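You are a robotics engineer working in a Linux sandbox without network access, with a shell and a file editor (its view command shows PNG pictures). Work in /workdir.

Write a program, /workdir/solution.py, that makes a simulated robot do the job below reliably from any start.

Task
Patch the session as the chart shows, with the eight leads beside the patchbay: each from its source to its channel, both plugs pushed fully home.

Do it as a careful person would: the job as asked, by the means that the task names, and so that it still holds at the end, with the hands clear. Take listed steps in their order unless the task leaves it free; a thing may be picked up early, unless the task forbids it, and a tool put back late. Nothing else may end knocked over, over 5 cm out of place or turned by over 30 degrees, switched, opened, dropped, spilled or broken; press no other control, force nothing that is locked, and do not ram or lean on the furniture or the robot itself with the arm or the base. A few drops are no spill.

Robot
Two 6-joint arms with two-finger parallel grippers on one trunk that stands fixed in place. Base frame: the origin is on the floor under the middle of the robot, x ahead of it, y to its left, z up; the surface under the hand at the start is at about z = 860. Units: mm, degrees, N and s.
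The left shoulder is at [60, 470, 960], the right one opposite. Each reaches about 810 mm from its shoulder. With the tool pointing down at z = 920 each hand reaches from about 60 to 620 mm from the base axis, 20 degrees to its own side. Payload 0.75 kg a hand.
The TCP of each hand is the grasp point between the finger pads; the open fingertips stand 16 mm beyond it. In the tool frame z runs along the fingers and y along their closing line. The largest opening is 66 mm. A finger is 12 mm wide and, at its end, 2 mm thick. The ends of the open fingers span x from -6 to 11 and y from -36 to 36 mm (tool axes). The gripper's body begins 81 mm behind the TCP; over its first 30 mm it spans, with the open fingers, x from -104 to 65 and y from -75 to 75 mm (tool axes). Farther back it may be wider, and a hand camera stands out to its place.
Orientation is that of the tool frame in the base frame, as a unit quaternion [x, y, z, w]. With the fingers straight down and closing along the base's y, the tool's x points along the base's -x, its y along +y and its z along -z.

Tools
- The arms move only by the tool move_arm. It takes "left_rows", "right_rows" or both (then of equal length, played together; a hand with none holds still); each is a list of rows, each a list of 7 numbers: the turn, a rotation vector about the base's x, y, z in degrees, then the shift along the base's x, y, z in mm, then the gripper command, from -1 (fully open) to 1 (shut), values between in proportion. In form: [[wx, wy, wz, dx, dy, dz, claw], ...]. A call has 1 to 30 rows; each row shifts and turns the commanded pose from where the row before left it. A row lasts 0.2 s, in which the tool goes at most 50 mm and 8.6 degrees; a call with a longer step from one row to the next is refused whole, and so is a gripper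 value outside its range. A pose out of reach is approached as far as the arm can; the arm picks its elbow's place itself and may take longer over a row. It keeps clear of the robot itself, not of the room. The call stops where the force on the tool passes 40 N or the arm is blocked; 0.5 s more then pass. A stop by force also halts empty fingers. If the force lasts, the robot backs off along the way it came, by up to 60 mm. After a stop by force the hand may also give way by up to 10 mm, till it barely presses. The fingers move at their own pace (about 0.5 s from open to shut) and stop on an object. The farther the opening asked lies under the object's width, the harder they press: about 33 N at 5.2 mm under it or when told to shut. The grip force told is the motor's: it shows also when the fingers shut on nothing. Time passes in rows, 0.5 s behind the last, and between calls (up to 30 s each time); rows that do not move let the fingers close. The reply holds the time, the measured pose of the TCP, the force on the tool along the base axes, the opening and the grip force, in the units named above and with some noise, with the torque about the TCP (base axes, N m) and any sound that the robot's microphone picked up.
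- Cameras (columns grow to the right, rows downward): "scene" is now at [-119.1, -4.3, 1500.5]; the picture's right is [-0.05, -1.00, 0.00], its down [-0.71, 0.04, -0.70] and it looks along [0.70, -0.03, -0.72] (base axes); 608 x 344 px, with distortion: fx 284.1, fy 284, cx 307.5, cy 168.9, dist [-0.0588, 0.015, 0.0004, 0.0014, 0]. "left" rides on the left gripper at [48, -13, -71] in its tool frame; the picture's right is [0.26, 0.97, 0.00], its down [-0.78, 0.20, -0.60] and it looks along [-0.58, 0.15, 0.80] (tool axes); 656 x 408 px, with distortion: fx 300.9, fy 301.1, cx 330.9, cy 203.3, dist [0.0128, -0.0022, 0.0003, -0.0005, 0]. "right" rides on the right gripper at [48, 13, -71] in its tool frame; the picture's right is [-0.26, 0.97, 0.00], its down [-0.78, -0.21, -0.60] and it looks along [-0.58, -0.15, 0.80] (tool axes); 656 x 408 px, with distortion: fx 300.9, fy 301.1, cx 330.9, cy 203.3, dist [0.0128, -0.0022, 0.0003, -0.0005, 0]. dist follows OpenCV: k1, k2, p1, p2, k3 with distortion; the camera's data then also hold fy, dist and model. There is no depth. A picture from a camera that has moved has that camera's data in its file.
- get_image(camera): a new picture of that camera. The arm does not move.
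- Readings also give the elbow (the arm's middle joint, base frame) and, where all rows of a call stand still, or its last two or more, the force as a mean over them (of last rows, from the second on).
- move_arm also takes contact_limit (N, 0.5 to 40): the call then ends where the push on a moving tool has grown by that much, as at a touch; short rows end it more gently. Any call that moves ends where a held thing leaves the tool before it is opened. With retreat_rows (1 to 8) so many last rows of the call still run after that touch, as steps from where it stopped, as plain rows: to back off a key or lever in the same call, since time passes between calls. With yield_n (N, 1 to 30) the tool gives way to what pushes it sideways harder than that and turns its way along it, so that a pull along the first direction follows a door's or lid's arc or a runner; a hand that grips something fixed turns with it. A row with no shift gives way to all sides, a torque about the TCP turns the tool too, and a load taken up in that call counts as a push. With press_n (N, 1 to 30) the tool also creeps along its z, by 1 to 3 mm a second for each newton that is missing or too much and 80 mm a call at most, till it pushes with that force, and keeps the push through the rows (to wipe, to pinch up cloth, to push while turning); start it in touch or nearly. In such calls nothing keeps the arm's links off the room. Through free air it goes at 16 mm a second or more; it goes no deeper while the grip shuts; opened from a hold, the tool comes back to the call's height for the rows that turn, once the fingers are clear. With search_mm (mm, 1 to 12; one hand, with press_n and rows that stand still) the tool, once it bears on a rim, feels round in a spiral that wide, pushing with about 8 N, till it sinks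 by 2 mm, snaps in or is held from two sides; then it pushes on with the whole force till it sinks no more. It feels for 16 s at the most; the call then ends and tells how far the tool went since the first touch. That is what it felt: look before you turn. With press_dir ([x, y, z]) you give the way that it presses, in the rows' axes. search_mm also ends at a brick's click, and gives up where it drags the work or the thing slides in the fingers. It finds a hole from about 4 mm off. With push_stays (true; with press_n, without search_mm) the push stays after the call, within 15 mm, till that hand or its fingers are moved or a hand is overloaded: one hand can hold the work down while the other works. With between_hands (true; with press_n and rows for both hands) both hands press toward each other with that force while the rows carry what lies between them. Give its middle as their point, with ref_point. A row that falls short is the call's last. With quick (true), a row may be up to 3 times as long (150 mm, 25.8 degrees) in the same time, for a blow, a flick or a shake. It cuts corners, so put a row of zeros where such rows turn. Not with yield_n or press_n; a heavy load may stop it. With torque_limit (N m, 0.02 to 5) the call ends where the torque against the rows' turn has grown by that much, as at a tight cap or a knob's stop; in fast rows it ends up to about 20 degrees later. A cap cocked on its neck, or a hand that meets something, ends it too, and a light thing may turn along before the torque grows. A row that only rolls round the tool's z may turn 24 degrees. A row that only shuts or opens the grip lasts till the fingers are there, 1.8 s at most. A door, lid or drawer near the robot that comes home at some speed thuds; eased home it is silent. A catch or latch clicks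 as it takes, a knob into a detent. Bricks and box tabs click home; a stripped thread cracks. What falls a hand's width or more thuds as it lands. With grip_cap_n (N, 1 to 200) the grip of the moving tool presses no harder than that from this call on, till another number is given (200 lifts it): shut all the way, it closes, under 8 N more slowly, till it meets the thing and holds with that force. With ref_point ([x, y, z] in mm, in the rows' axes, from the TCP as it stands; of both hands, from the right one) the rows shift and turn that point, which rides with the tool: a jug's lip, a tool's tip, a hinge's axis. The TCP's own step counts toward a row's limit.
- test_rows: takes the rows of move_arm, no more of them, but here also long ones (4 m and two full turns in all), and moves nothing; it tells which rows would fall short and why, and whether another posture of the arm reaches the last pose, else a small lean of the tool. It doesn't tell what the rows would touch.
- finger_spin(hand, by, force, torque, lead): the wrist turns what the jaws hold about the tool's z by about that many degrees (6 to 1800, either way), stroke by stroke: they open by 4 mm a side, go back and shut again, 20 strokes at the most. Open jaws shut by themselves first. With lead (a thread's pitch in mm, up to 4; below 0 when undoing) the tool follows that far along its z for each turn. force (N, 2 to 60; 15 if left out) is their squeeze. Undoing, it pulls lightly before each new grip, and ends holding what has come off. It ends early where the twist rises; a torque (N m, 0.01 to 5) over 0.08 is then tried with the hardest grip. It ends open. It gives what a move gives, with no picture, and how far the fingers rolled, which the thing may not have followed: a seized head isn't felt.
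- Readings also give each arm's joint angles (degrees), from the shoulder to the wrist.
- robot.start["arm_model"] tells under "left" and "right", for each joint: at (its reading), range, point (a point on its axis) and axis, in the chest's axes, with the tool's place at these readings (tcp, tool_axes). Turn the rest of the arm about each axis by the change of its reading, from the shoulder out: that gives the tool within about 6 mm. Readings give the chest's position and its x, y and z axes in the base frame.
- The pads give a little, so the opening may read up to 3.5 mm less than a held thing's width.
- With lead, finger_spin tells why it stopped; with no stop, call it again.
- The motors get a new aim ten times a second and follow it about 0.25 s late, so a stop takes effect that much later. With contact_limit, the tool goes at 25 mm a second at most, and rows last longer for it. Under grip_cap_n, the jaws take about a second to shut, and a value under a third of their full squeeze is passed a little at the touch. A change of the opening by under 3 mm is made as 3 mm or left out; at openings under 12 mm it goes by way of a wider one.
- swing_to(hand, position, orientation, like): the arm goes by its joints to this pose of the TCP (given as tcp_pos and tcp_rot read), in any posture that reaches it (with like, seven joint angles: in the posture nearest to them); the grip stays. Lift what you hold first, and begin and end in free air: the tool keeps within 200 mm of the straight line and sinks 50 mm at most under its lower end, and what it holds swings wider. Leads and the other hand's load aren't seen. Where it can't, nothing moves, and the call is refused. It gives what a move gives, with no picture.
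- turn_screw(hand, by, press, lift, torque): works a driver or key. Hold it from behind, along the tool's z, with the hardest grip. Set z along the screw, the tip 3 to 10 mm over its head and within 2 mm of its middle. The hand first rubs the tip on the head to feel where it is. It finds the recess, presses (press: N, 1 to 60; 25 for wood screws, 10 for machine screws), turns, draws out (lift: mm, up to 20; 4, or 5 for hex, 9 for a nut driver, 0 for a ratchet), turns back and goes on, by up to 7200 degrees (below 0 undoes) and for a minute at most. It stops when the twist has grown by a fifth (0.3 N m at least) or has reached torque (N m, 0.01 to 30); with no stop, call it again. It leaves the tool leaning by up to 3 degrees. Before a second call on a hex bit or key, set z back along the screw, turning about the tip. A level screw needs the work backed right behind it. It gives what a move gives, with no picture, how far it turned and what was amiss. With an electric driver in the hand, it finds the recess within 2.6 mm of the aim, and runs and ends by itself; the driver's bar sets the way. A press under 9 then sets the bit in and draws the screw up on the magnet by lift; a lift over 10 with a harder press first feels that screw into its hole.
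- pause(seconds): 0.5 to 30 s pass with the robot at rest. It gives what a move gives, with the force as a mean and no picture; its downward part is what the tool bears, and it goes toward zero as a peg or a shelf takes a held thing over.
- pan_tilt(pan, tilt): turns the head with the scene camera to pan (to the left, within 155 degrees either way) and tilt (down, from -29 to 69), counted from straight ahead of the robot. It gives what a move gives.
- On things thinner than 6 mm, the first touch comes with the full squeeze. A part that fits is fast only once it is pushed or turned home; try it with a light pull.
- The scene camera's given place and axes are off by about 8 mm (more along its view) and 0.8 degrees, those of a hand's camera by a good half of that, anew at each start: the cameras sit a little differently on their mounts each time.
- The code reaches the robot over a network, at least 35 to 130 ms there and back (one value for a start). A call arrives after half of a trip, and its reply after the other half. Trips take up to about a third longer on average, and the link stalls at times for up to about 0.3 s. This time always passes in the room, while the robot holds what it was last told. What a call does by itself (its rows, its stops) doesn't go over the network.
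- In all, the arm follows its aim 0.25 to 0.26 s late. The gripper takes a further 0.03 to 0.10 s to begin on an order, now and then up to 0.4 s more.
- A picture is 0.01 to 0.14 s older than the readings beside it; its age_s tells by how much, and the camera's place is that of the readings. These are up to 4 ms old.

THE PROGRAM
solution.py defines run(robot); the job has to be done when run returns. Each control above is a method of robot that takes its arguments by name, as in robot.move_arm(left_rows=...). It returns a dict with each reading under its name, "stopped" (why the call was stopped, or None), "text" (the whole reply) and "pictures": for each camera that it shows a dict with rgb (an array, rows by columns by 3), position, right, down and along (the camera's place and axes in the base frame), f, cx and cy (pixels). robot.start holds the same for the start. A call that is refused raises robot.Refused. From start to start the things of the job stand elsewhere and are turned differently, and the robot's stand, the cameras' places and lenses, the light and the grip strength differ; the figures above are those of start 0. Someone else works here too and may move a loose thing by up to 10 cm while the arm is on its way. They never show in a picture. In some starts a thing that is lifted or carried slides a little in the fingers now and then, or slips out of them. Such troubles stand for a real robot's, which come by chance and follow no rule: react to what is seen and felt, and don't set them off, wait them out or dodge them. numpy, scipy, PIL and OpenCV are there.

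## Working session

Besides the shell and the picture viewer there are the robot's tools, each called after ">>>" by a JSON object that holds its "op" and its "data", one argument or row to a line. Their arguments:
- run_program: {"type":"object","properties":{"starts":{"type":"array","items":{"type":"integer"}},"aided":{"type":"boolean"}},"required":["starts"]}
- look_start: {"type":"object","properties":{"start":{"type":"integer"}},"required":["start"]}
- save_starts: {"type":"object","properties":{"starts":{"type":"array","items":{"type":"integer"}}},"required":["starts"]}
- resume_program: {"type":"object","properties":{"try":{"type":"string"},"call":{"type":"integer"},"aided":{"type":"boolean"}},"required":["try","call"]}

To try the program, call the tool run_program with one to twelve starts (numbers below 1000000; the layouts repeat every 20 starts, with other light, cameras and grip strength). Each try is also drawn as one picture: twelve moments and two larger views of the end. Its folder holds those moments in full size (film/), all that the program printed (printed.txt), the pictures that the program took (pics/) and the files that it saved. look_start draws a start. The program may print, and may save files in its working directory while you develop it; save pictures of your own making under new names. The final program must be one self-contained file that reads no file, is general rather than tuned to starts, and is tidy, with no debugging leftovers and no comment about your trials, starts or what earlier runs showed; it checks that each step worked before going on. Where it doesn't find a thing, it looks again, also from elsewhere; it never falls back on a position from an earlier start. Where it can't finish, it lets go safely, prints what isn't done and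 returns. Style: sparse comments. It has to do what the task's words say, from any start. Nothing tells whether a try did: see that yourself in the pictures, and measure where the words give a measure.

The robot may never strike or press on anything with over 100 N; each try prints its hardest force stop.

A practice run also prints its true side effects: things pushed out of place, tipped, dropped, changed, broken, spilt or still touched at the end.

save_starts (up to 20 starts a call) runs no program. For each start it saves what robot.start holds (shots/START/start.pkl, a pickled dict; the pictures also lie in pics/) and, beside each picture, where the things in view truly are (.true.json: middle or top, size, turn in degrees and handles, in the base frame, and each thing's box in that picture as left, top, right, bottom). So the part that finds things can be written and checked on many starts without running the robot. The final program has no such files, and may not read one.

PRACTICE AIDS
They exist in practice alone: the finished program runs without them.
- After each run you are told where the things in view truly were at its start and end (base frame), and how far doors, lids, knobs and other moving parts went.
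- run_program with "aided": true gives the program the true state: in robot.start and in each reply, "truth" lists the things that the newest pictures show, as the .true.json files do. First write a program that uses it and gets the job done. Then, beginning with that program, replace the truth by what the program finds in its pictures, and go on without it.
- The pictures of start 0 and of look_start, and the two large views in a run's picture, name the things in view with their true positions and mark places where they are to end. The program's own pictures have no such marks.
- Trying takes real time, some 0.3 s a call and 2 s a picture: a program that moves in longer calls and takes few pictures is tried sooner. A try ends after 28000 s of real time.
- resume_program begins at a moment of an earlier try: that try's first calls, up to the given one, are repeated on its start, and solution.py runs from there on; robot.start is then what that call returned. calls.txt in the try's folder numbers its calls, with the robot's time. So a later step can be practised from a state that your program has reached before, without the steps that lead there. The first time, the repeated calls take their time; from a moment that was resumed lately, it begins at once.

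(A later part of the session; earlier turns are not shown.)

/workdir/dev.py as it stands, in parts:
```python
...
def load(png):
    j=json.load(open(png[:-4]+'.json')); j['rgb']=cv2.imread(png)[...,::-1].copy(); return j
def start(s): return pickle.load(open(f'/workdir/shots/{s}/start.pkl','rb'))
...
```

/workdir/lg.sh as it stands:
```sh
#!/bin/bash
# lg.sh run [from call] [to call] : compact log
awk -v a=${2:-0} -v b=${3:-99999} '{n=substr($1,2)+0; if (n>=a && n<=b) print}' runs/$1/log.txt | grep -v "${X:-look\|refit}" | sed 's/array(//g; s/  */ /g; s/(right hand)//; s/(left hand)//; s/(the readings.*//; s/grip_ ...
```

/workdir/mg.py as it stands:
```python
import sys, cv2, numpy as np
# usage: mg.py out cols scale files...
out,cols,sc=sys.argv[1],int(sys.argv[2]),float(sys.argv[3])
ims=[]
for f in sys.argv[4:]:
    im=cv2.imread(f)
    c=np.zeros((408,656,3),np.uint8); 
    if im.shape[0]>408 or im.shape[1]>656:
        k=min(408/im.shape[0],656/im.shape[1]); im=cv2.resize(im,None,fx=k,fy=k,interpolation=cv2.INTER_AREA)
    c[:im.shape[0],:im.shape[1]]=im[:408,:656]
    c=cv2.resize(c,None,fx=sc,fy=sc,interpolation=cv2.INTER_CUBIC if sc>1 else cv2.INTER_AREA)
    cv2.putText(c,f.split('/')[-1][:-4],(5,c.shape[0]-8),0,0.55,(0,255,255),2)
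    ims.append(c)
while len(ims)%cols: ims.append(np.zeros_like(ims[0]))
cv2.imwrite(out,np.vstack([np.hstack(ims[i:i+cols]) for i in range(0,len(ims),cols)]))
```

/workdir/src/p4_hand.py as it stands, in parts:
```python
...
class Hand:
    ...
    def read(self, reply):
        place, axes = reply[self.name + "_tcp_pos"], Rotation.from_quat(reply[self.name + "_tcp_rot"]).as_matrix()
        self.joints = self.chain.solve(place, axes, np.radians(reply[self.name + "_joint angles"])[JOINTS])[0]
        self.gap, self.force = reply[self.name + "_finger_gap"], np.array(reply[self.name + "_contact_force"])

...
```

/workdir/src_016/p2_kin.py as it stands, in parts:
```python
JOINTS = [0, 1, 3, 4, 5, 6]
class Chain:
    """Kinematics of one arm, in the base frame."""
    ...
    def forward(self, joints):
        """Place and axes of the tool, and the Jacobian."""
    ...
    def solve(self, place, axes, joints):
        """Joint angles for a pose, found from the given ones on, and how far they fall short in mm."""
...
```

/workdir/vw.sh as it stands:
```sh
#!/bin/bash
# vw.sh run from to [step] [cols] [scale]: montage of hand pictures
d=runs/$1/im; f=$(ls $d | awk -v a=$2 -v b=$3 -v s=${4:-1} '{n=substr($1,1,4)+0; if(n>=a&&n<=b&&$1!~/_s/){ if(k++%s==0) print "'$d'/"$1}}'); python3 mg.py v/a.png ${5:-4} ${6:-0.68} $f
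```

View /workdir/v/a.png

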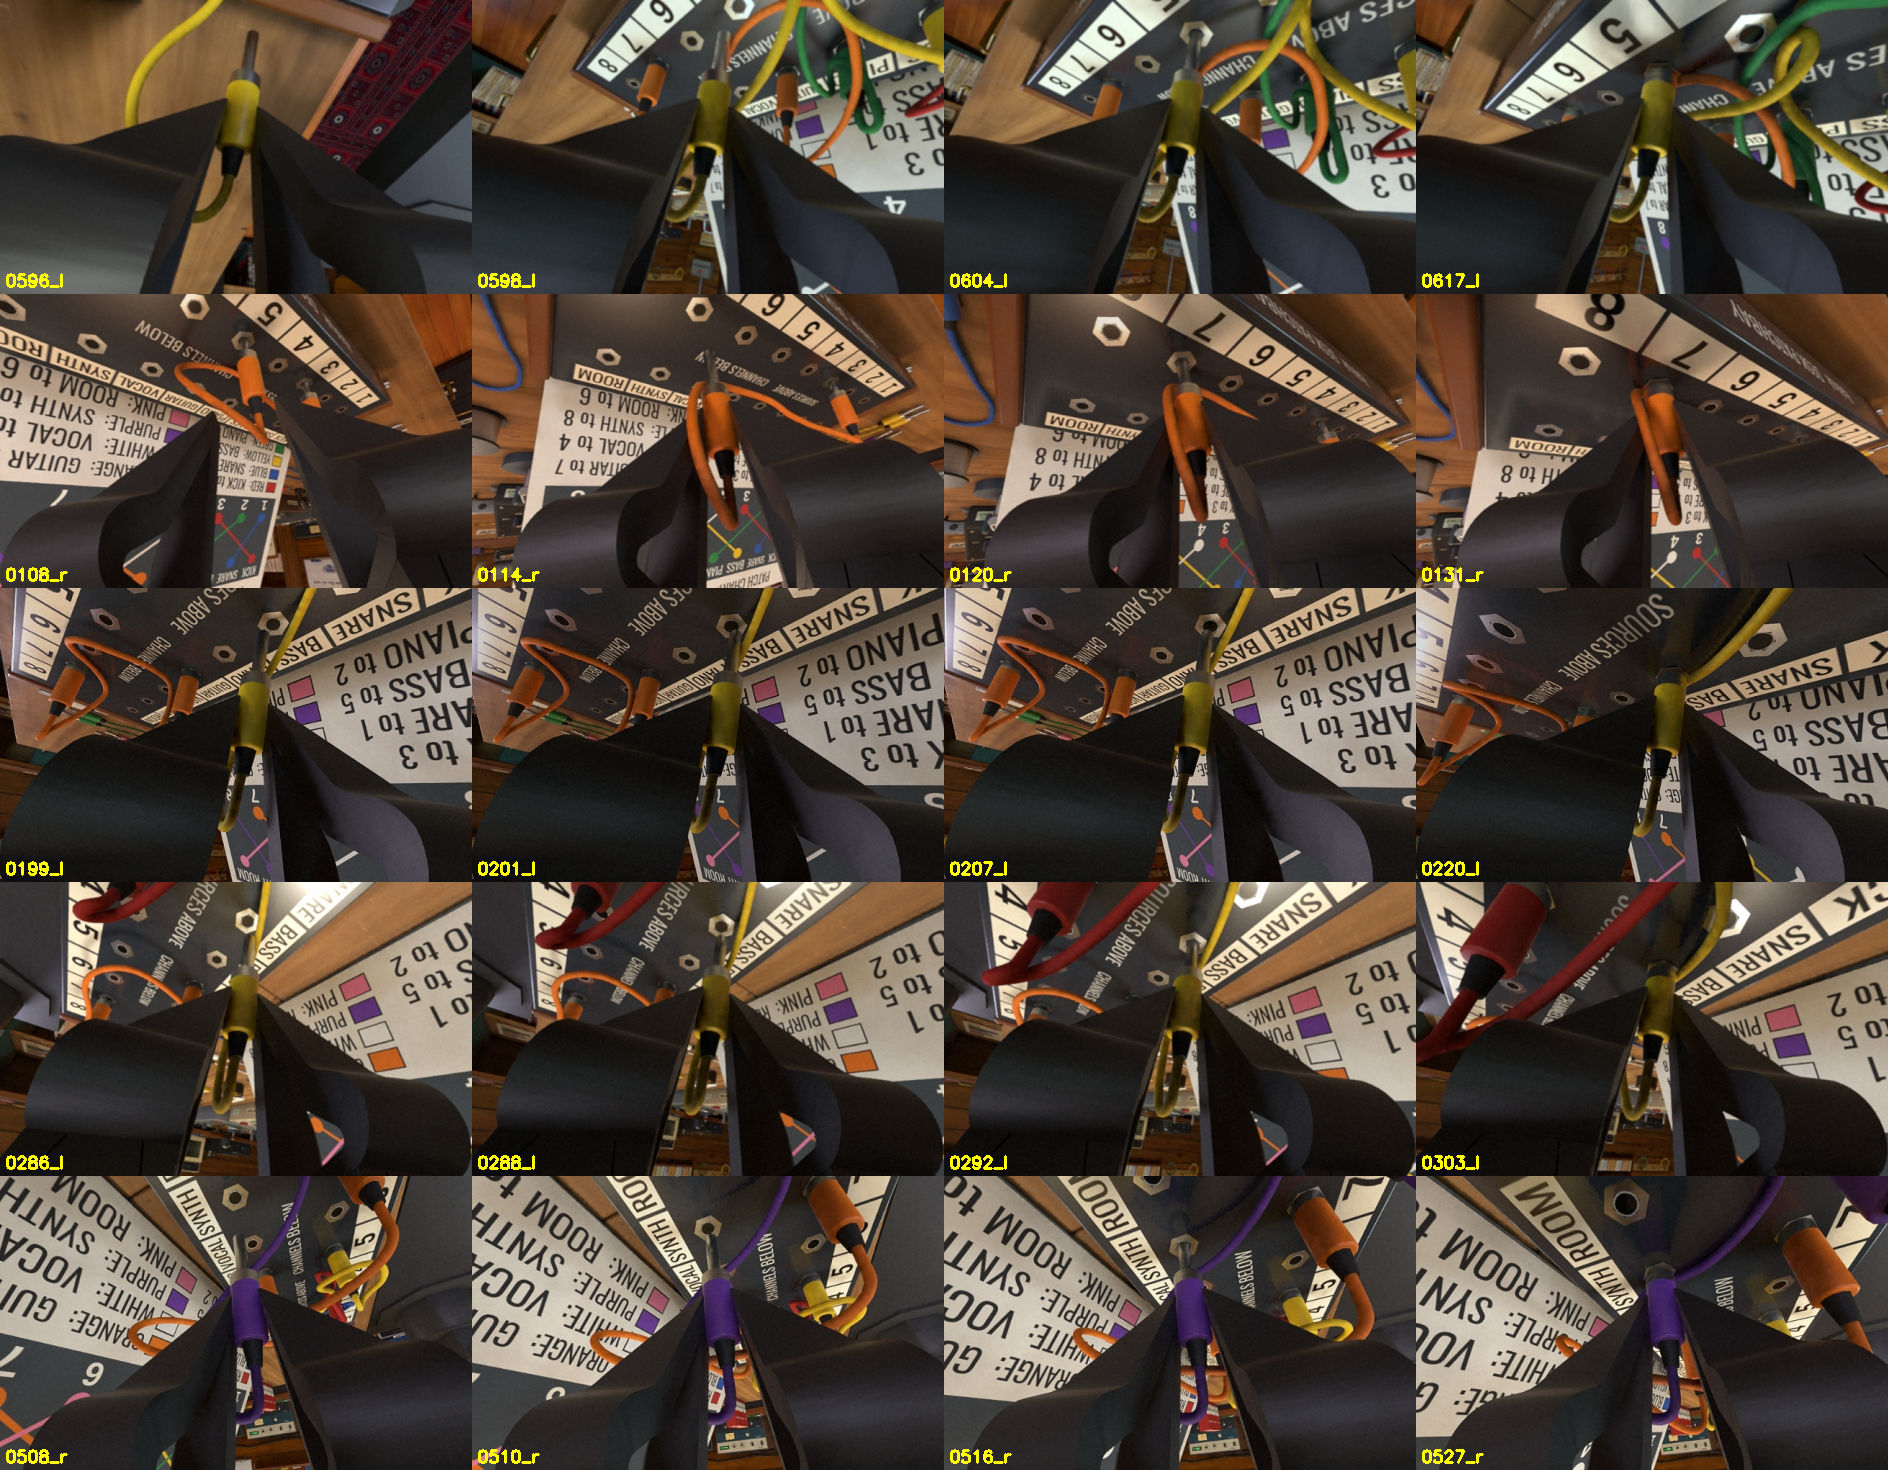

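```bash
cd /workdir; X="look\|refit" W=170 ./lg.sh 017_start21 44 66; X="look\|refit\|tight\|standing" W=150 ./lg.sh 017_start21 300 333;  ./vw.sh 017_start21 44 118 1 4 0.68
```

```text
[44 66] standing red (S, 1) [ 0.9 -0.2 -0. ] [-1. 0.6] q 0.33 ([349.0, 104.0, 918.0], 1)
[44 66] pushed [ 0.8 -1.1 -0.7] 16 [0. 0. 0.] True 0
[45 67] mv l 1 [347.7 113.9 941. ] F [ 4.9 -7.9 -3.5] gap 11.8 32.7 
[46 68] mv l 1 [347.6 113.8 941.1] F [-2.2 0.4 -0.2] gap 23.7 0.1 
[47 70] mv l 5 [ 320.8 149.7 1054.4] F [-0.1 -0.7 -6.5] gap 23.7 0.1 
[47 70] == point red {s1: re0}
[48 72] mv l 7 [ 359.3 201.3 1020.3] F [-9.5 8.3 -4.9] gap 65.9 0.0 
[49 72] plugs red [([ -5., 185., -43.]), 174, 0, 0.51)]
[49 72] grasp 23.64 0.65 22 [90. 20.]
[50 76] mv l 12 [301.4 190.4 934.5] F [ 0.8 -1.2 3.7] gap 65.9 0.0 
[51 76] plugs red [([ -5., 185., -43.]), 174, 0, 0.63)]
[51 76] grasp 23.61 0.68 22 [90. 20.]
[51 76] tight [ 34. 31. 21. 19. -2. -8. -14.]
[52 78] mv l 6 [322.6 171.1 894. ] F [-1. 5.8 11.2] gap 21.5 0.1 
[52 78] tight [9. 5. 1.]
[53 79] mv l 2 [326.2 170.9 886.3] F [-8.2 18.9 26. ] gap 20.7 0.0 
[54 80] mv l 1 [326.5 166. 888.1] F [-4.3 13.2 23.2] gap 0.0 25.4 
[54 80] picked at [10.6 1.2 22.8]
[54 80] TROUBLE the fingers missed the plug
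[55 81] mv l 1 {cap: 200} [328. 171.8 884.1] F [-5. 18.6 23.9] gap 24.1 0.0 
[56 82] mv l 4 [323.4 169. 988. ] F [ 0.5 0.4 -5.4] gap 25.9 0.0 
[57 82] bay [310.5 -15.7 910. ] -2.0 0.76 0.75
[57 82] == point red {s1: re0}
[58 85] mv l 9 [ 333. 190.1 1018.7] F [-7.2 9.2 -4.1] gap 65.9 0.1 
[59 85] plugs red [([ -5., 184., -43.]), 176, 0, 0.54)]
[59 85] grasp 23.72 0.89 22 [90. 20.]
[60 88] mv l 12 [301.2 188.6 932.7] F [ 0.9 -1. 4.3] gap 65.9 0.0 
[61 88] plugs red [([ -5., 185., -43.]), 176, 0, 0.62)]
[61 88] grasp 23.67 0.92 22 [90. 20.]
[61 88] tight [ 32. 30. 24. 19. 13. -2. -8. -14.]
[62 91] mv l 7 [323. 170.3 894.3] F [0.7 4.7 9.4] gap 21.8 0.1 
[62 91] tight [9. 5. 1.]
[63 92] mv l 2 [327.3 170. 884.5] F [-4.1 13.7 20.6] gap 20.7 0.0 
[64 93] mv l 1 [326.8 165. 887.8] F [-2.7 9.3 20.8] gap 0.0 26.0 
[64 93] picked at [11. 1.6 22.4]
[64 93] TROUBLE the fingers missed the plug
[65 94] mv l 1 {cap: 200} [328.2 170.7 883.6] F [-5.3 14.4 20.8] gap 24.4 0.1 
[66 95] mv l 4 [323.9 170.3 989.6] F [ 0.2 0.2 -5.1] gap 25.9 0.1 
[300 416] mv l 5 [297.8 -27.4 945.3] F [ 8.5 -20.5 27.3] gap 11.8 33.6 
[301 416] pushed [ 0.6 -1.2 -0. ] 30 [-1.4 2.7 0. ] False 2.3
[302 418] mv l 5 [297.7 -27.2 945.3] F [ 11.5 -25.4 26.6] gap 11.8 33.4 
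[303 418] pushed [ 0.6 -1.2 -0.1] 30 [-1.9 3.6 0. ] False 2.38
[304 419] mv l 2 [297.5 -27.4 945.1] F [ 5.9 -14.2 -3.5] gap 11.8 32.8 
[304 419] picked at [ 2.7 1.5 10.8]
[305 420] mv l 2 [290.1 -20.1 952. ] F [ -0.5 -2.7 -25.4] gap 12.6 33.0 
[305 420] TROUBLE something lies under the plug
[306 421] mv l 1 {cap: 200} [289.9 -19.6 952.1] F [ -0.1 -3.4 -25.3] gap 12.6 33.0 
[307 422] mv l 2 [ 298. -25.6 1034.4] F [ 0.1 2.2 -3.3] gap 11.8 32.6 
[308 422] bay [ 155.7 -103.2 910. ] 4.0 0.5 0.24
[309 425] mv l 9 [243.6 145.9 928.3] F [-0.1 0.2 3.2] gap 11.8 33.0 
[310 426] mv l 1 {cap: 200} [244. 146.1 926.1] F [ 0.6 -1.7 2.9] gap 23.7 0.2 
[311 427] mv l 2 [245.8 144.4 978.3] F [ 0. -0.7 -4.5] gap 23.7 0.1 
[312 428] mv l 3 [ 248.5 139.7 1058.7] F [-0.4 0. -5.9] gap 23.7 0.1 
[313 430] mv l 9 [ 255.5 428.1 1122.6] F [ 2.1 -1.5 3.3] gap 65.5 0.1 
[314 432] mv r 6 [ 255.3 -411.6 1104.4] F [-3.3 -3.2 -5.9] gap 65.9 0.0 
[315 432] bay [154.4 -84.8 910. ] 4.0 0.5
[317 435] mv l 7 [ 103.8 220.7 1044.3] F [-2.6 5.5 -4.2] gap 65.5 0.0 
[318 435] mount [ 5.4 -0. -2. ]
[319 438] mv l 14 [ 125.9 75.8 1042.8] F [-0.6 11.6 -4.5] gap 65.5 0.0 
[321 462] mv l 3 [ 122.1 47.2 1080.5] F [-2.3 13.7 -7.1] gap 65.5 0.1 
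[323 490] mv l 6 [ 118.3 110.9 1063. ] F [ 1.7 -10.9 3.8] gap 65.5 0.1 
[324 490] == point yellow {s1: re0, c3: re0, s5: or0, c7: or0}
[325 513] mv l 13 [ 128.3 370. 1022.6] F [ 3.6 -3.4 2.1] gap 65.5 0.0 
[327 514] mv l 2 [ 74. 388.3 1012.6] F [ 5.9 -2. 3.4] gap 65.5 0.1 
[329 516] mv l 4 [ 227.5 397. 1012.4] F [-6. 1.6 -2.8] gap 65.5 0.1 
[331 518] mv l 5 [ 84.5 271. 1017.3] F [-0.5 5.4 -3.7] gap 65.5 0.0 
[332 518] plugs yellow [([112., 188., -43.]), -179, 0, 0.51)]
[332 518] TROUBLE no plug of the lead can be gripped
[333 518] bay [154.4 -84.8 910. ] 4.0 0.5 0.52
[333 518] == point yellow {s1: re0, c3: re0, s5: or0, c7: or0}
```

View /workdir/v/a.png

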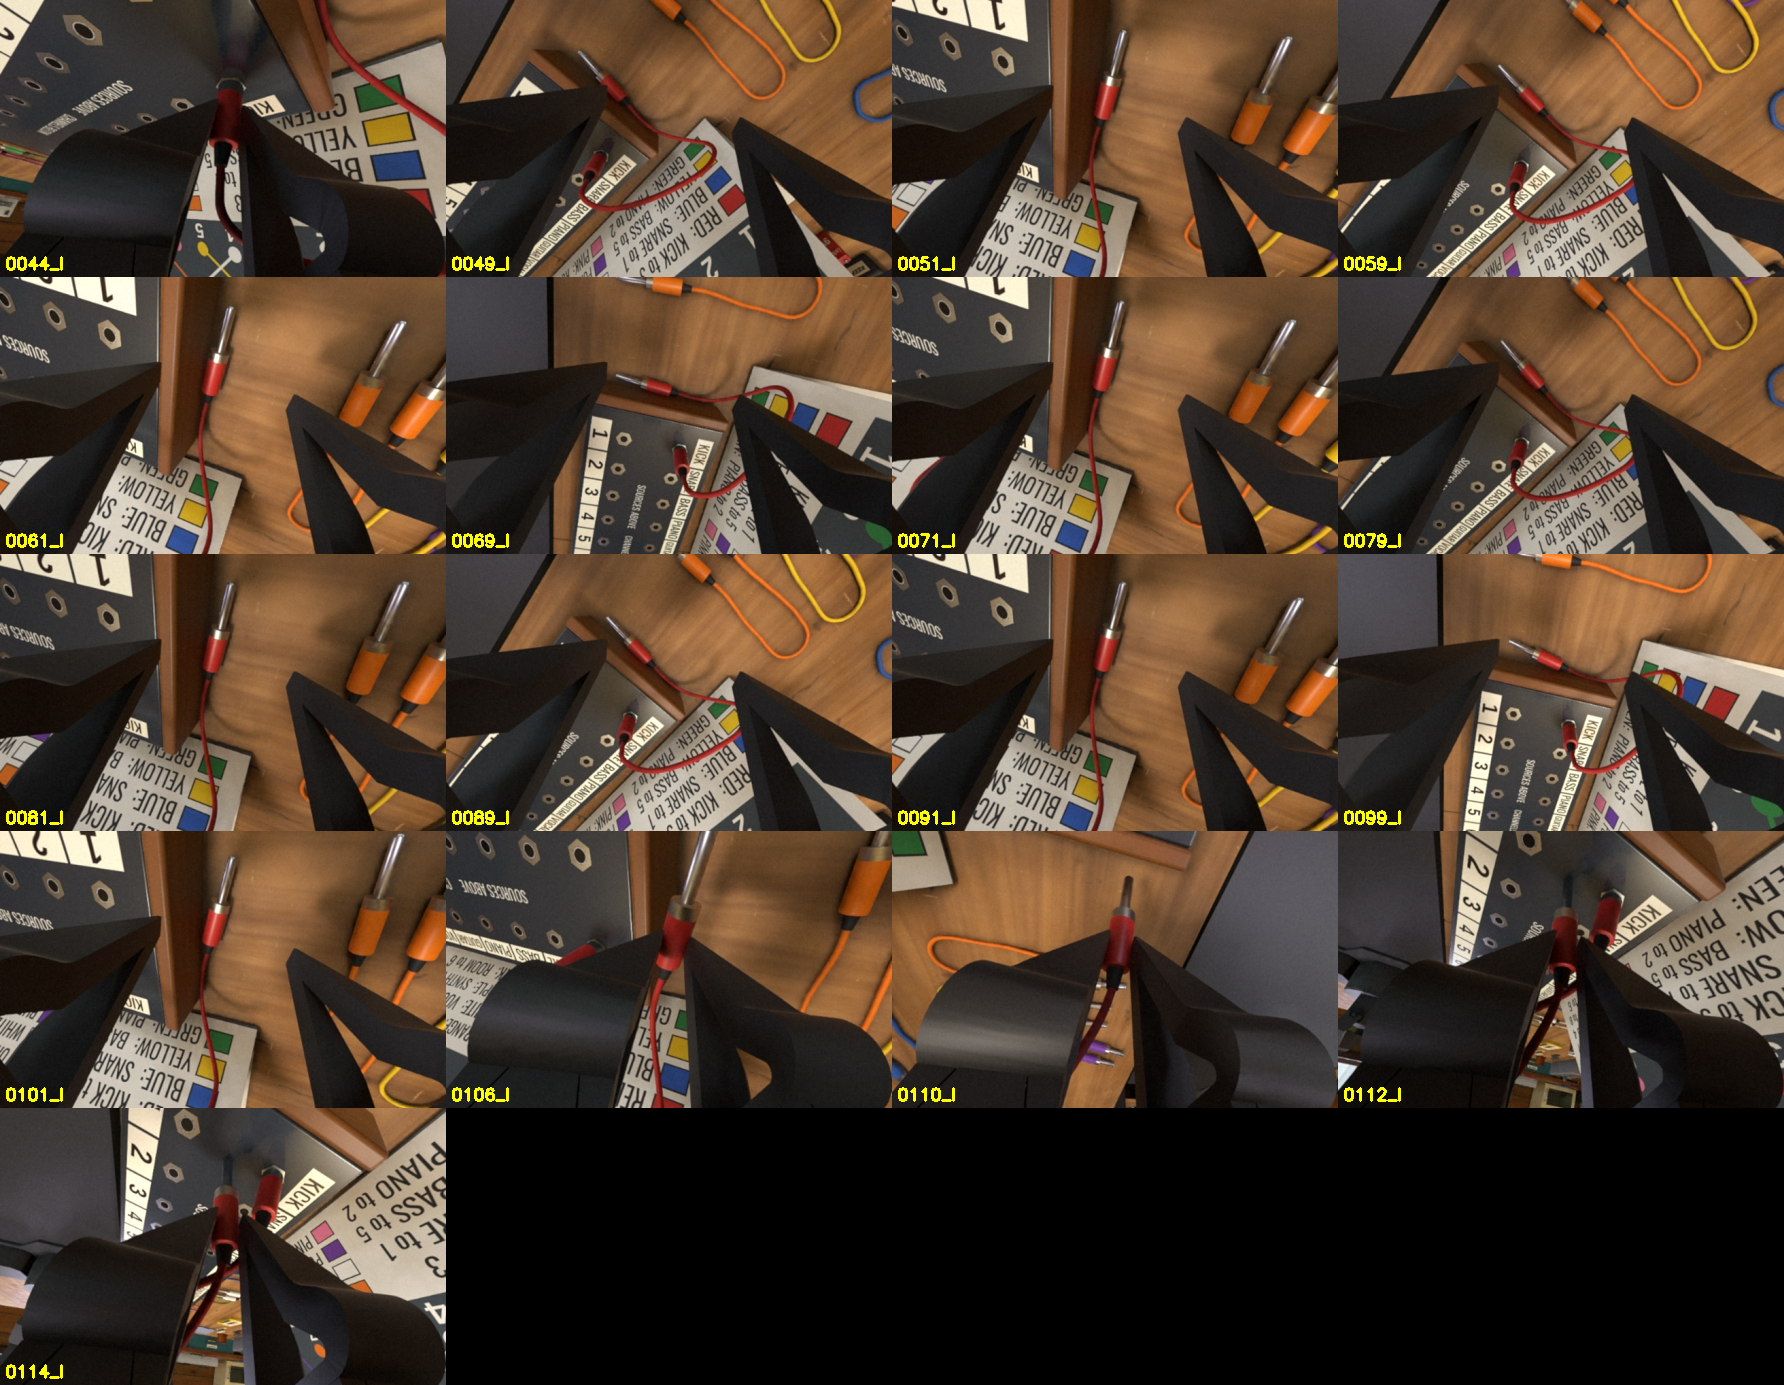

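```bash
cd /workdir; d=runs/017_start21/im; python3 mg.py v/a.png 3 1 $d/0279_s* $d/0308_s* $d/0315_s* $d/0316_* $d/0333_s* $d/0338_* 2>&1 | tail -1; ls $d | tail -22 | paste -sd' '
```

```text
AttributeError: 'NoneType' object has no attribute 'shape'
0292_l.png 0295_l.png 0297_l.png 0299_l.png 0301_l.png 0303_l.png 0308_s.png 0315_s.png 0316_l.png 0318_l.png 0320_l.png 0322_l.png 0324_l.png 0326_l.png 0328_l.png 0330_l.png 0332_l.png 0333_s.png 0335_l.png 0337_l.png 0339_s.png 0341_l.png
```

```bash
cd /workdir; d=runs/017_start21/im; ls $d/*_s.png | tail -5 | paste -sd' '; python3 mg.py v/a.png 3 1 $(ls $d/*_s.png | tail -5 | head -3) $d/0303_l* $d/0320_* $d/0330_*
```

```text
runs/017_start21/im/0269_s.png runs/017_start21/im/0308_s.png runs/017_start21/im/0315_s.png runs/017_start21/im/0333_s.png runs/017_start21/im/0339_s.png
```

View /workdir/v/a.png

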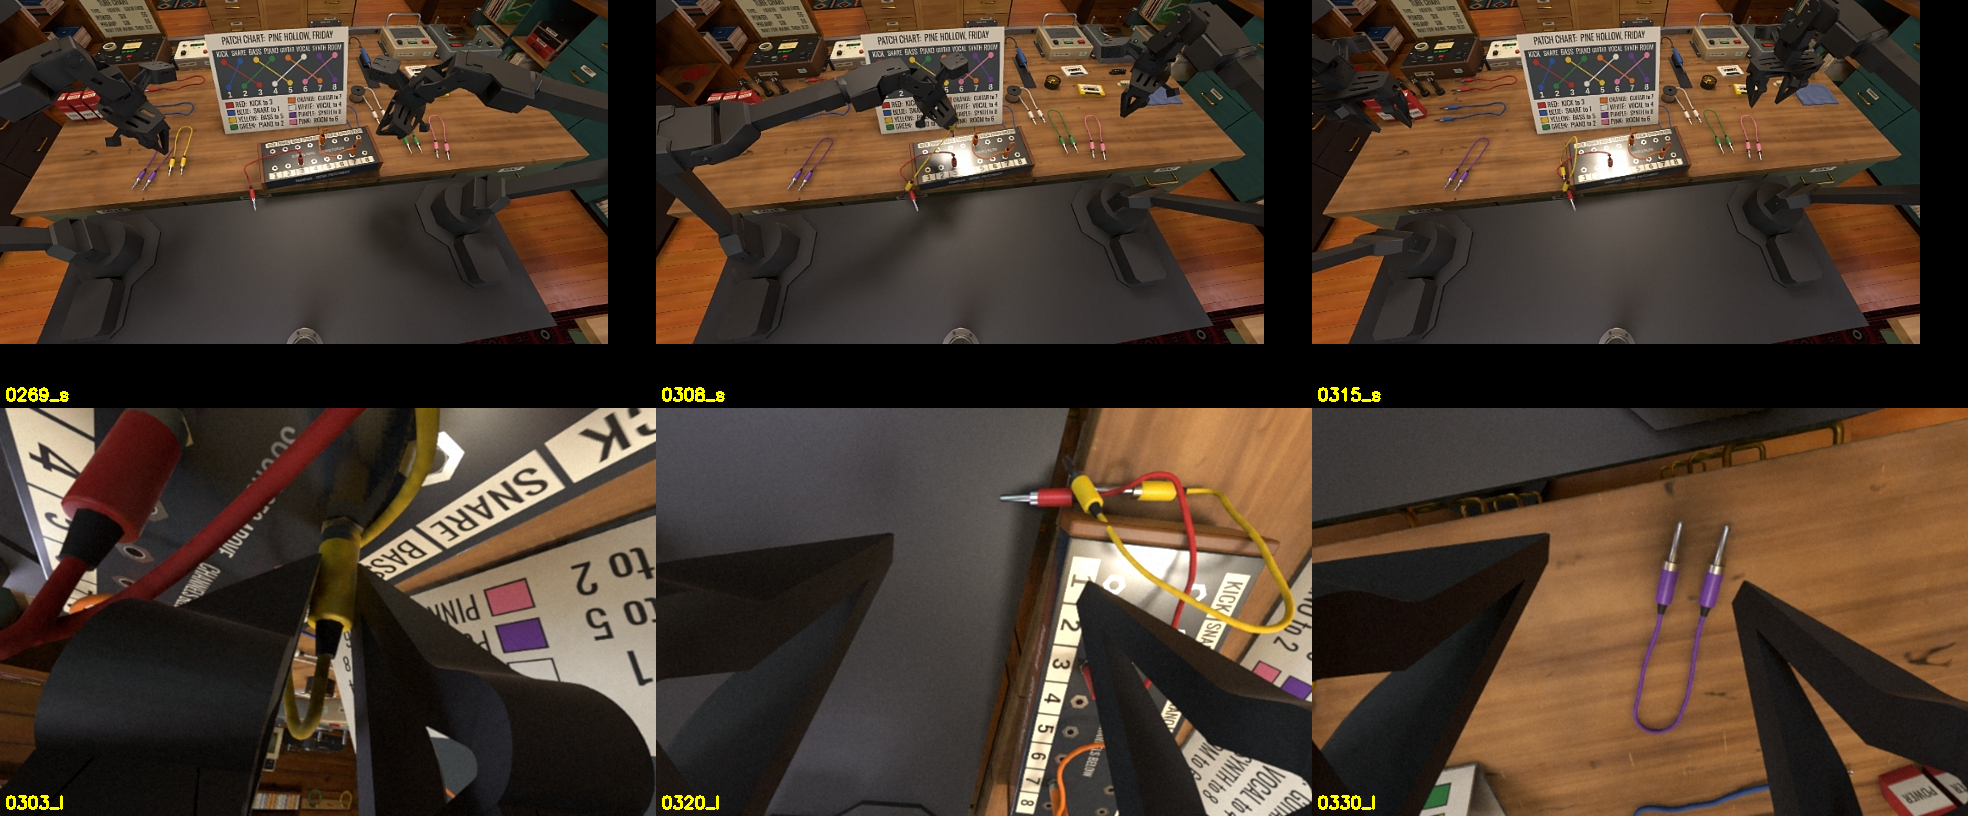

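```bash
cd /workdir; d=runs/017_start21/im; python3 - <<'E'
import cv2,glob,numpy as np
fs=sorted(glob.glob('/workdir/runs/017_start21/im/*_s.png')); print([f[-10:-6] for f in fs])
fs=[fs[0]]+fs[-9:-1]
ims=[]
for f in fs:
    im=cv2.imread(f)[95:225,215:415]; im=cv2.resize(im,None,fx=3,fy=3,interpolation=cv2.INTER_CUBIC); cv2.putText(im,f[-10:-4],(5,20),0,.7,(0,255,255),2); ims.append(im)
cv2.imwrite('/workdir/v/a.png',np.vstack([np.hstack(ims[i:i+3]) for i in (0,3,6)]))
E
X="refit\|tight\|standing\|  look" W=150 ./lg.sh 017_start21 106 116;  X="refit\|tight\|standing\|  look\|mount\|plugs [oypbwg]" W=150 ./lg.sh 017_start21 117 160 | grep -v "mv r"
```

```text
['0003', '0022', '0057', '0067', '0077', '0087', '0097', '0115', '0117', '0126', '0176', '0269', '0308', '0315', '0333', '0339']
[106 148] held [ 6. 0. 17.8] angle 91.14 side 0.46 q 0.61 tip [-47. 211.1 20.3] [([-23, 203, 24], 90), ([18, 134, 11], 0)]
[106 148] == point red {s1: re0}
[106 148] route [((S, 1), (S, 1)), ((C, 3), (C, 3))]
[106 148] pivot 1.23 18.45 30 [-30.4 168.4 -33.5] 20.0
[107 154] mv l 21 [296.8 202.6 925.9] F [ 2.4 -0.5 3.4] gap 12.2 33.4 
[108 156] mv l 10 {cap: 10} [297. 177. 938.7] F [ 5.2 -8.1 1. ] gap 12.2 10.3 
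[109 158] mv l 5 {cap: 200} [289.9 185.6 973.2] F [ -0.9 -5.9 -14.2] gap 11.8 32.9 
[110 158] held [ 0.8 0.6 21.7] angle 30.41 side 0.26 q 0.67 tip [-40.4 181.2 -1.7] [([-49, 206, 34], 28), ([18, 134, 11], 1)]
[110 158] route [((S, 1), (S, 1)), ((C, 3), (C, 3))]
[110 158] wound -141.92 125.45 99.1 swing -20.0
[111 164] mv l 25 [311.6 74.5 982.9] F [ -5.3 22.9 -13.4] gap 11.8 33.2 
[112 164] held [ 1.3 -0.2 21.1] angle 22.29 side -2.35 q 0.47 tip [ 0.9 89.4 7.1] [([-23, 94, 45], 9), ([1, 100, 20], 6)]
[112 164] now wound 120.21
[113 166] mv l 5 [289.4 43.8 988.2] F [ -2.2 26.6 -13.2] gap 12.2 32.9 
[115 166] bay [167. -81.5 910. ] -2.0 0.56 0.03
[115 166] TROUBLE the patchbay has moved
[116 167] mv l 1 {cap: 200} [289.4 43.8 988.1] F [ -1.7 26.1 -12.6] gap 12.2 32.5 
[117 167] bay [167.1 -81.6 910. ] -2.0 0.56 0.03
[118 169] mv l 2 [ 278.7 37. 1009.8] F [ -0.3 14.7 -21. ] gap 11.8 32.8 
[119 171] mv l 9 [289.7 195.7 962.2] F [ 0.2 -1.7 2.5] gap 11.8 33.4 pop 
[120 172] mv l 1 {cap: 200} [289.8 195.6 960.5] F [ 1.3 -2.9 3.5] gap 23.7 0.1 
[121 173] mv l 2 [291.3 191.7 981. ] F [-0.4 1.7 -5.6] gap 23.7 0.0 
[122 174] mv l 3 [ 292.7 189.3 1057.5] F [ 0.6 -0.5 -4.5] gap 23.7 0.1 
[123 176] mv l 9 [ 244.7 406.1 1112.7] F [ 5.6 -1.9 4. ] gap 65.9 0.1 
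[126 179] bay [269.4 -86.5 910. ] 4.0 0.66
[128 181] mv l 6 [ 216.5 214.2 1044.3] F [-3.9 5.9 -3.9] gap 65.9 0.0 
[130 184] mv l 14 [ 235.6 78.4 1045.4] F [-4.6 11.7 -5.6] gap 65.9 0.1 
[132 188] mv l 15 [ 227. 189.6 1020.4] F [ 4.3 -8.7 2.2] gap 65.9 0.0 
[133 188] plugs red [([ 34., 287., -43.]), 90, 0, 0.57)]
[134 193] mv l 4 [ 267.7 339.9 1016.9] F [ 6.6 -3.4 1.6] gap 65.9 0.2 
[135 193] plugs red [([ 24., 287., -43.]), 89, 0, 0.57)]
[144 208] == point red {s1: re0}
[145 212] mv l 9 [ 286.7 191.6 1015.2] F [-6.2 7. -2.4] gap 65.9 0.0 
[146 212] plugs red [([ 33., 288., -43.]), 89, 0, 0.6)]
[146 212] grasp 8.49 16.0 30 [90. 0.]
[147 215] mv l 7 [281.5 220. 932.9] F [ 0.3 -0.8 3.6] gap 65.9 0.1 
[148 215] plugs red [([ 34., 285., -43.]), 89, 0, 0.6), ([-52., 302., -39.]), 129, -4, 0.53)]
[148 215] grasp 8.52 16.0 30 [90. 0.]
[149 217] mv l 7 [286. 194.5 886.3] F [0.5 0.6 3.4] gap 30.0 0.1 
[150 218] mv l 2 [287.4 193.8 877.3] F [-1.3 0.5 17.3] gap 30.7 2.4 
[151 219] mv l 1 [285.1 193.1 877.1] F [-4.8 1.3 16.6] gap 11.8 33.3 
[151 219] picked at [ 5.8 2.9 12.6]
[152 221] mv l 4 [287.1 193.6 946.5] F [-0.3 -0.2 -5.4] gap 11.8 33.0 
[153 221] held [ 4.2 0.4 11.9] angle 91.57 side -0.63 q 0.5 tip [ 34.2 333.1 28.3] [([24, 293, 30], 90), ([-96, 294, -58], 69)]
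[153 221] == point red {s1: re0}
[153 221] route [((S, 1), (S, 1)), ((C, 3), (C, 3))]
[153 221] pivot 1.77 13.3 30 [-29.4 168.4 -33.5] 20.0
[154 227] mv l 29 [225.8 138.7 911.8] F [ 1.9 -1. 3.5] gap 11.8 32.8 
[155 230] mv l 10 {cap: 10} [231.5 111.1 931.5] F [ 4. -9.6 -0.3] gap 12.6 9.0 
[156 232] mv l 5 {cap: 200} [230.9 124.1 976.6] F [-0.6 -0.7 -5.2] gap 11.8 33.1 
[157 232] held [ 3.4 0.4 11.4] angle 30.02 side 0.72 q 0.6 tip [-30.8 182.5 13.2] [([-37, 200, 48], 31), ([-101, 281, -57], 67)]
[157 232] route [((S, 1), (S, 1)), ((C, 3), (C, 3))]
[157 232] wound -141.16 126.4 104.19 swing 0.0
[158 237] mv l 23 [238.2 -26.6 990.3] F [-3.3 11. -2.6] gap 11.8 32.6 
[159 237] held [ 3.2 0.3 11.6] angle 29.9 side -0.16 q 0.56 tip [-31. 62.5 16.8] [([-38, 57, 62], 1), ([-80, 223, -46], 44)]
[159 237] now wound 124.7
[160 238] mv l 1 [238.1 -29.4 982.8] F [ 5.8 -11. 0. ] gap 11.8 33.2 
```

View /workdir/v/a.png

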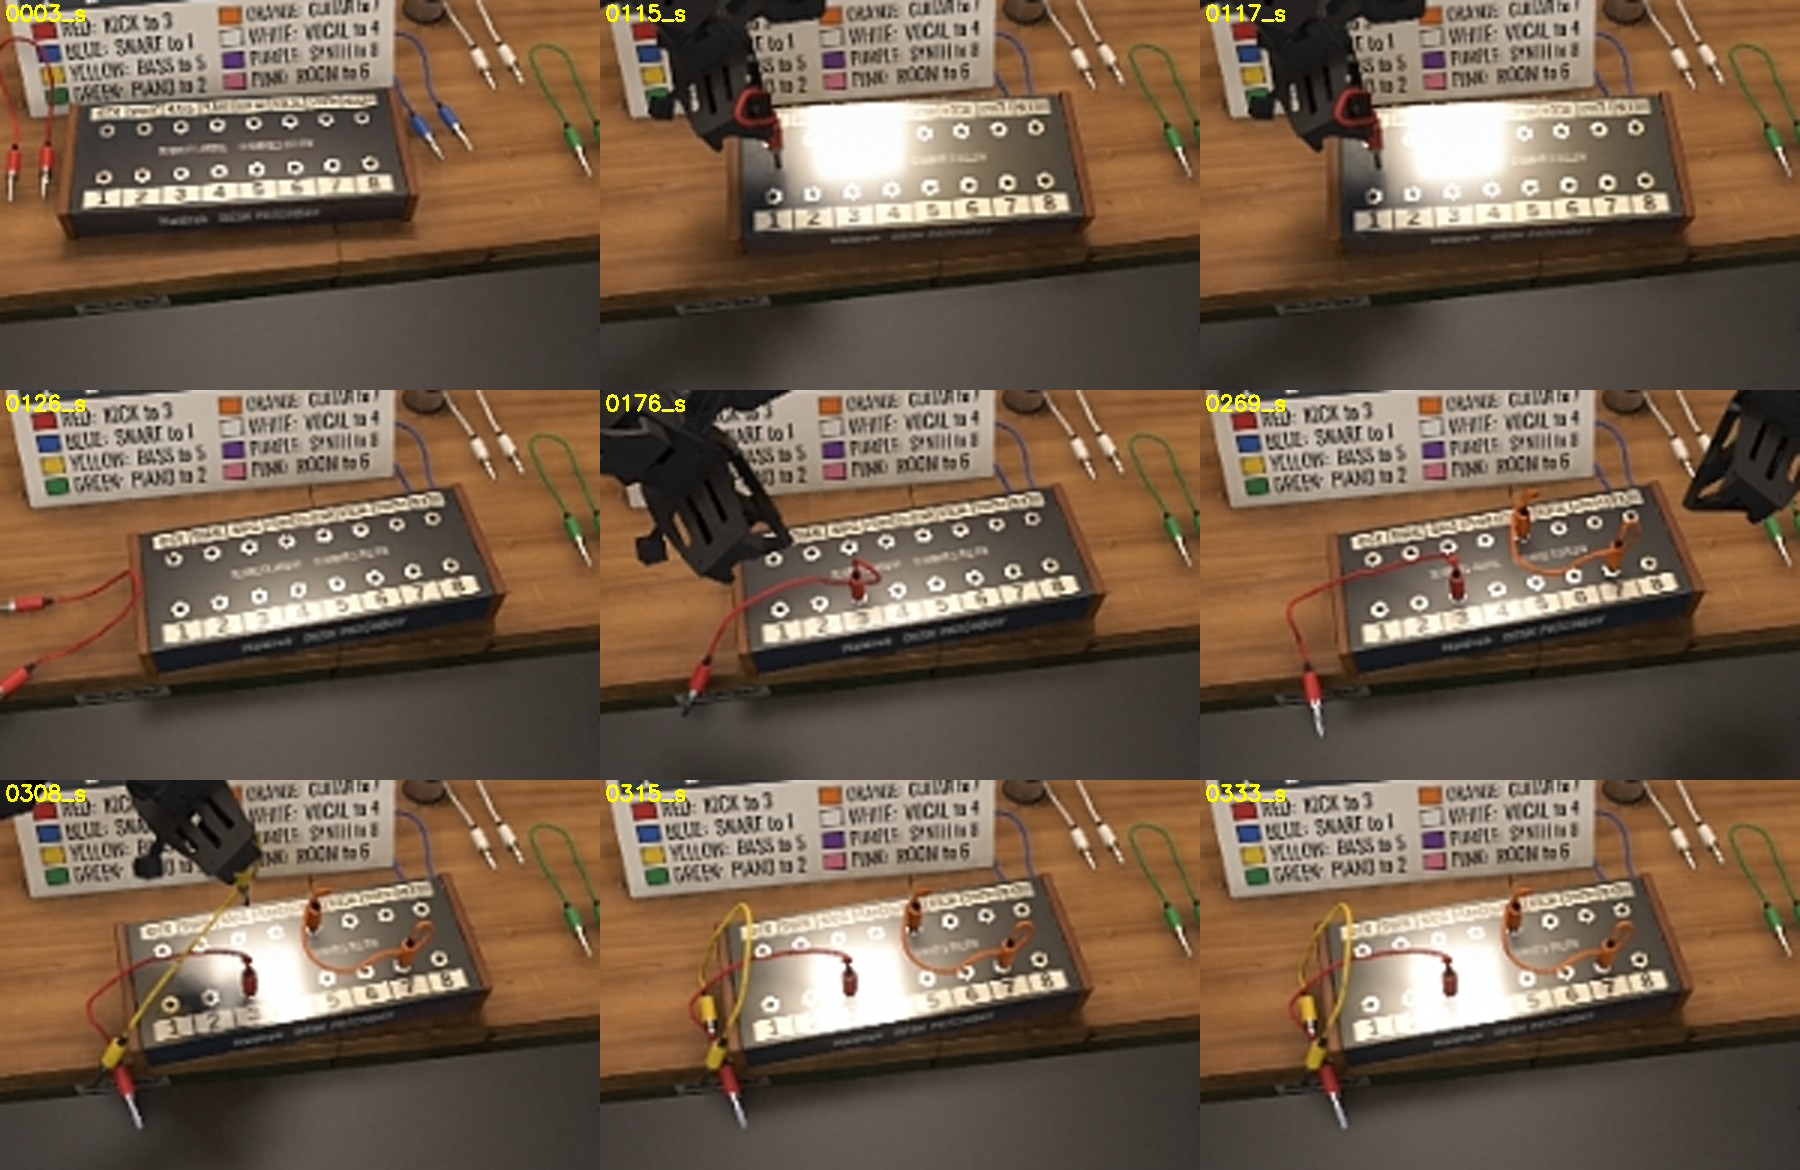

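```bash
cd /workdir; cat src/p2_kin.py; cat > t29.py <<'E'
exec(open('dev.py').read())
import sys
def rows(run):
    st=pickle.load(open(f'runs/{run}/start.pkl','rb')); C={n:Chain(st['arm_model'][n],np.array(st['chest position']),st['chest axes']) for n in('left','right')}
    out=[]
    for n,k,kw,r in pickle.load(open(f'runs/{run}/calls.pkl','rb')):
        if k!='move_arm': continue
        h='left' if 'left_rows' in kw else 'right'
        q=C[h].solve(r[h+'_tcp_pos'],Rotation.from_quat(r[h+'_tcp_rot']).as_matrix(),np.radians(r[h+'_joint angles'])[JOINTS])[0]
        J=C[h].forward(q)[2]; J=np.vstack([J[:3]/1000,J[3:]]); w=np.r_[r[h+'_contact_force'],r[h+'_torque']]
        out.append(dict(n=n,h=h,q=q,J=J,w=w,tau=J.T@w,pos=np.array(r[h+'_tcp_pos']),gap=r[h+'_finger_gap']))
    return out
if __name__=='__main__':
    for run in ('017_start21','017_start22','017_start28','017_start33'):
        R=rows(run)
        for h in('left','right'):
            T=np.array([r['tau'] for r in R if r['h']==h and r['gap']>20 and r['pos'][2]>1000])
            print(run,h,len(T),'min',np.percentile(T,3,0),'max',np.percentile(T,97,0))
E
python3 t29.py
```

```text
JOINTS = [0, 1, 3, 4, 5, 6]


class Chain:
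    """Kinematics of one arm, in the base frame."""

    def __init__(self, model, chest, chest_axes):
        frame = np.array(chest_axes, float).T
        self.zero = np.radians(np.array(model["at"])[JOINTS])
        self.limits = np.radians(np.array(model["range"])[JOINTS])
        self.points = np.array(model["point"])[JOINTS] @ frame.T + chest
        self.axes = [unit(frame @ axis) for axis in np.array(model["axis"])[JOINTS]]
        self.tcp = frame @ model["tcp"] + chest
        self.tool = Rotation.from_matrix(frame @ np.array(model["tool_axes"]).T).as_matrix()
        shoulder, elbow, _, wrist = self.points[1:5]
        self.wrist = self.tool.T @ (wrist - self.tcp)
        self.span = np.linalg.norm(elbow - shoulder) + np.linalg.norm(wrist - elbow) - 8

    def forward(self, joints):
        """Place and axes of the tool, and the Jacobian."""
        spin, shift, points, axes = np.eye(3), np.zeros(3), [], []
        for point, axis, angle in zip(self.points, self.axes, joints - self.zero):
            points.append(spin @ point + shift)
            axes.append(spin @ axis)
            step = cv2.Rodrigues(axis * angle)[0]
            shift = shift + spin @ (point - step @ point)
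            spin = spin @ step
        place = spin @ self.tcp + shift
        return place, spin @ self.tool, np.vstack([np.cross(axes, place - np.array(points)).T, np.array(axes).T])

    def solve(self, place, axes, joints):
        """Joint angles for a pose, found from the given ones on, and how far they fall short in mm."""
        scale = np.array([1, 1, 1, 200, 200, 200])
        for _ in range(40):
            now, now_axes, jacobian = self.forward(joints)
            miss = np.r_[place - now, turn_of(axes @ now_axes.T)] * scale
            if np.linalg.norm(miss) < 0.01:
                break
            jacobian = jacobian * scale[:, None]
            step = np.linalg.solve(jacobian.T @ jacobian + 25 * np.eye(6), jacobian.T @ miss)
            joints = joints + step * min(1, 0.4 / np.abs(step).max())
        return joints, float(np.linalg.norm(miss))

    def reach(self, place, axes, seed=None):
        """Joint angles for a pose, well within their ranges and with the wrist bent down, or None."""
        arm = place + axes @ self.wrist - self.points[1]
        if np.linalg.norm(arm) > self.span:
            return None
        if seed is None:
            waist = self.axes[0][2] * np.radians(heading(arm))
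            seed = np.array([waist, 0.2, 1.3, 0.0, 1.3, 0.0])
            seed[5] = turn_of(axes @ self.forward(seed)[1].T) @ self.forward(seed)[2][3:, 5]
        joints, miss = self.solve(place, axes, seed)
        joints = np.radians(wrap(np.degrees(joints)))
        inside = np.all(np.abs(joints - self.limits.mean(1)) < np.diff(self.limits).ravel() / 2 - 0.07)
        return joints if miss < 0.5 and inside and abs(joints[3]) < 2.3 else None
017_start21 left 37 min [-0.66 -0.72 -3.03 -0.43 -1.98 -0.15] max [0.57 2.59 3.65 0.28 2.41 0.18]
017_start21 right 15 min [-0.26 -1.28 -2.67 -0.34 -1.54 -0.14] max [0.33 1.24 3.06 0.36 1.66 0.16]
017_start22 left 43 min [-0.56 -0.8  -3.01 -0.27 -1.59 -0.15] max [0.46 2.6  3.57 0.39 1.93 0.15]
017_start22 right 34 min [-0.63 -0.94 -2.96 -0.47 -1.98 -0.14] max [0.45 2.46 3.82 0.3  2.62 0.15]
017_start28 left 36 min [-1.3  -1.42 -4.02 -0.25 -3.11 -0.13] max [0.89 3.07 4.31 0.43 3.35 0.13]
017_start28 right 39 min [-1.06 -0.7  -3.25 -0.3  -2.56 -0.09] max [0.53 2.75 4.09 0.34 3.83 0.15]
017_start33 left 34 min [-1.19 -0.73 -3.71 -0.28 -2.67 -0.14] max [0.76 2.81 5.03 0.33 4.31 0.12]
017_start33 right 39 min [-0.58 -1.63 -2.86 -0.36 -1.82 -0.14] max [0.33 2.48 3.34 0.27 1.86 0.14]
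```

```bash
cd /workdir; python3 - <<'E'
import cv2,numpy as np
d='/workdir/runs/017_start21/im/'
g=lambda im:(255*(im/255.)**.6).astype(np.uint8)
a=g(cv2.resize(cv2.imread(d+'0115_s.png')[90:172,215:315],None,fx=6.56,fy=6.56,interpolation=cv2.INTER_CUBIC))[:530]
ims=[g(cv2.imread(d+f)) for f in('0106_l.png','0110_l.png','0112_l.png')]
ims=[np.pad(i,((0,530-i.shape[0]),(0,656-i.shape[1]),(0,0))) for i in ims+[a]]
cv2.imwrite('/workdir/v/a.png',np.vstack([np.hstack(ims[:2]),np.hstack(ims[2:])]))
E
X="refit\|standing\|  look" W=150 ./lg.sh 017_start21 101 109
```

```text
[101 143] plugs red [([ -6., 188., -43.]), 167, 0, 0.62)]
[101 143] grasp 24.51 2.69 22 [90. 20.]
[101 143] tight [ 34. 26. 15. 13. -2. -7. -10.]
[102 145] mv l 6 [322. 169.2 891.1] F [ 1.3 -0.5 4.1] gap 22.6 0.1 
[102 145] tight [9. 7. 2.]
[103 146] mv l 2 [325.6 168.8 884. ] F [-12. 17.7 13.2] gap 21.5 0.0 
[104 147] mv l 1 [326.8 164.9 882.5] F [-9.2 11.9 8.7] gap 12.2 32.9 
[104 147] picked at [ 8.7 -0.9 16.9]
[104 147] tight [ 3. 8. 14. 20.]
[105 148] mv l 3 [331. 174.7 946.2] F [ 0.1 -1.5 -6.5] gap 12.2 33.3 
[106 148] held [ 6. 0. 17.8] angle 91.14 side 0.46 q 0.61 tip [-47. 211.1 20.3] [([-23, 203, 24], 90), ([18, 134, 11], 0)]
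[106 148] == point red {s1: re0}
[106 148] route [((S, 1), (S, 1)), ((C, 3), (C, 3))]
[106 148] pivot 1.23 18.45 30 [-30.4 168.4 -33.5] 20.0
[107 154] mv l 21 [296.8 202.6 925.9] F [ 2.4 -0.5 3.4] gap 12.2 33.4 
[108 156] mv l 10 {cap: 10} [297. 177. 938.7] F [ 5.2 -8.1 1. ] gap 12.2 10.3 
[109 158] mv l 5 {cap: 200} [289.9 185.6 973.2] F [ -0.9 -5.9 -14.2] gap 11.8 32.9 
```

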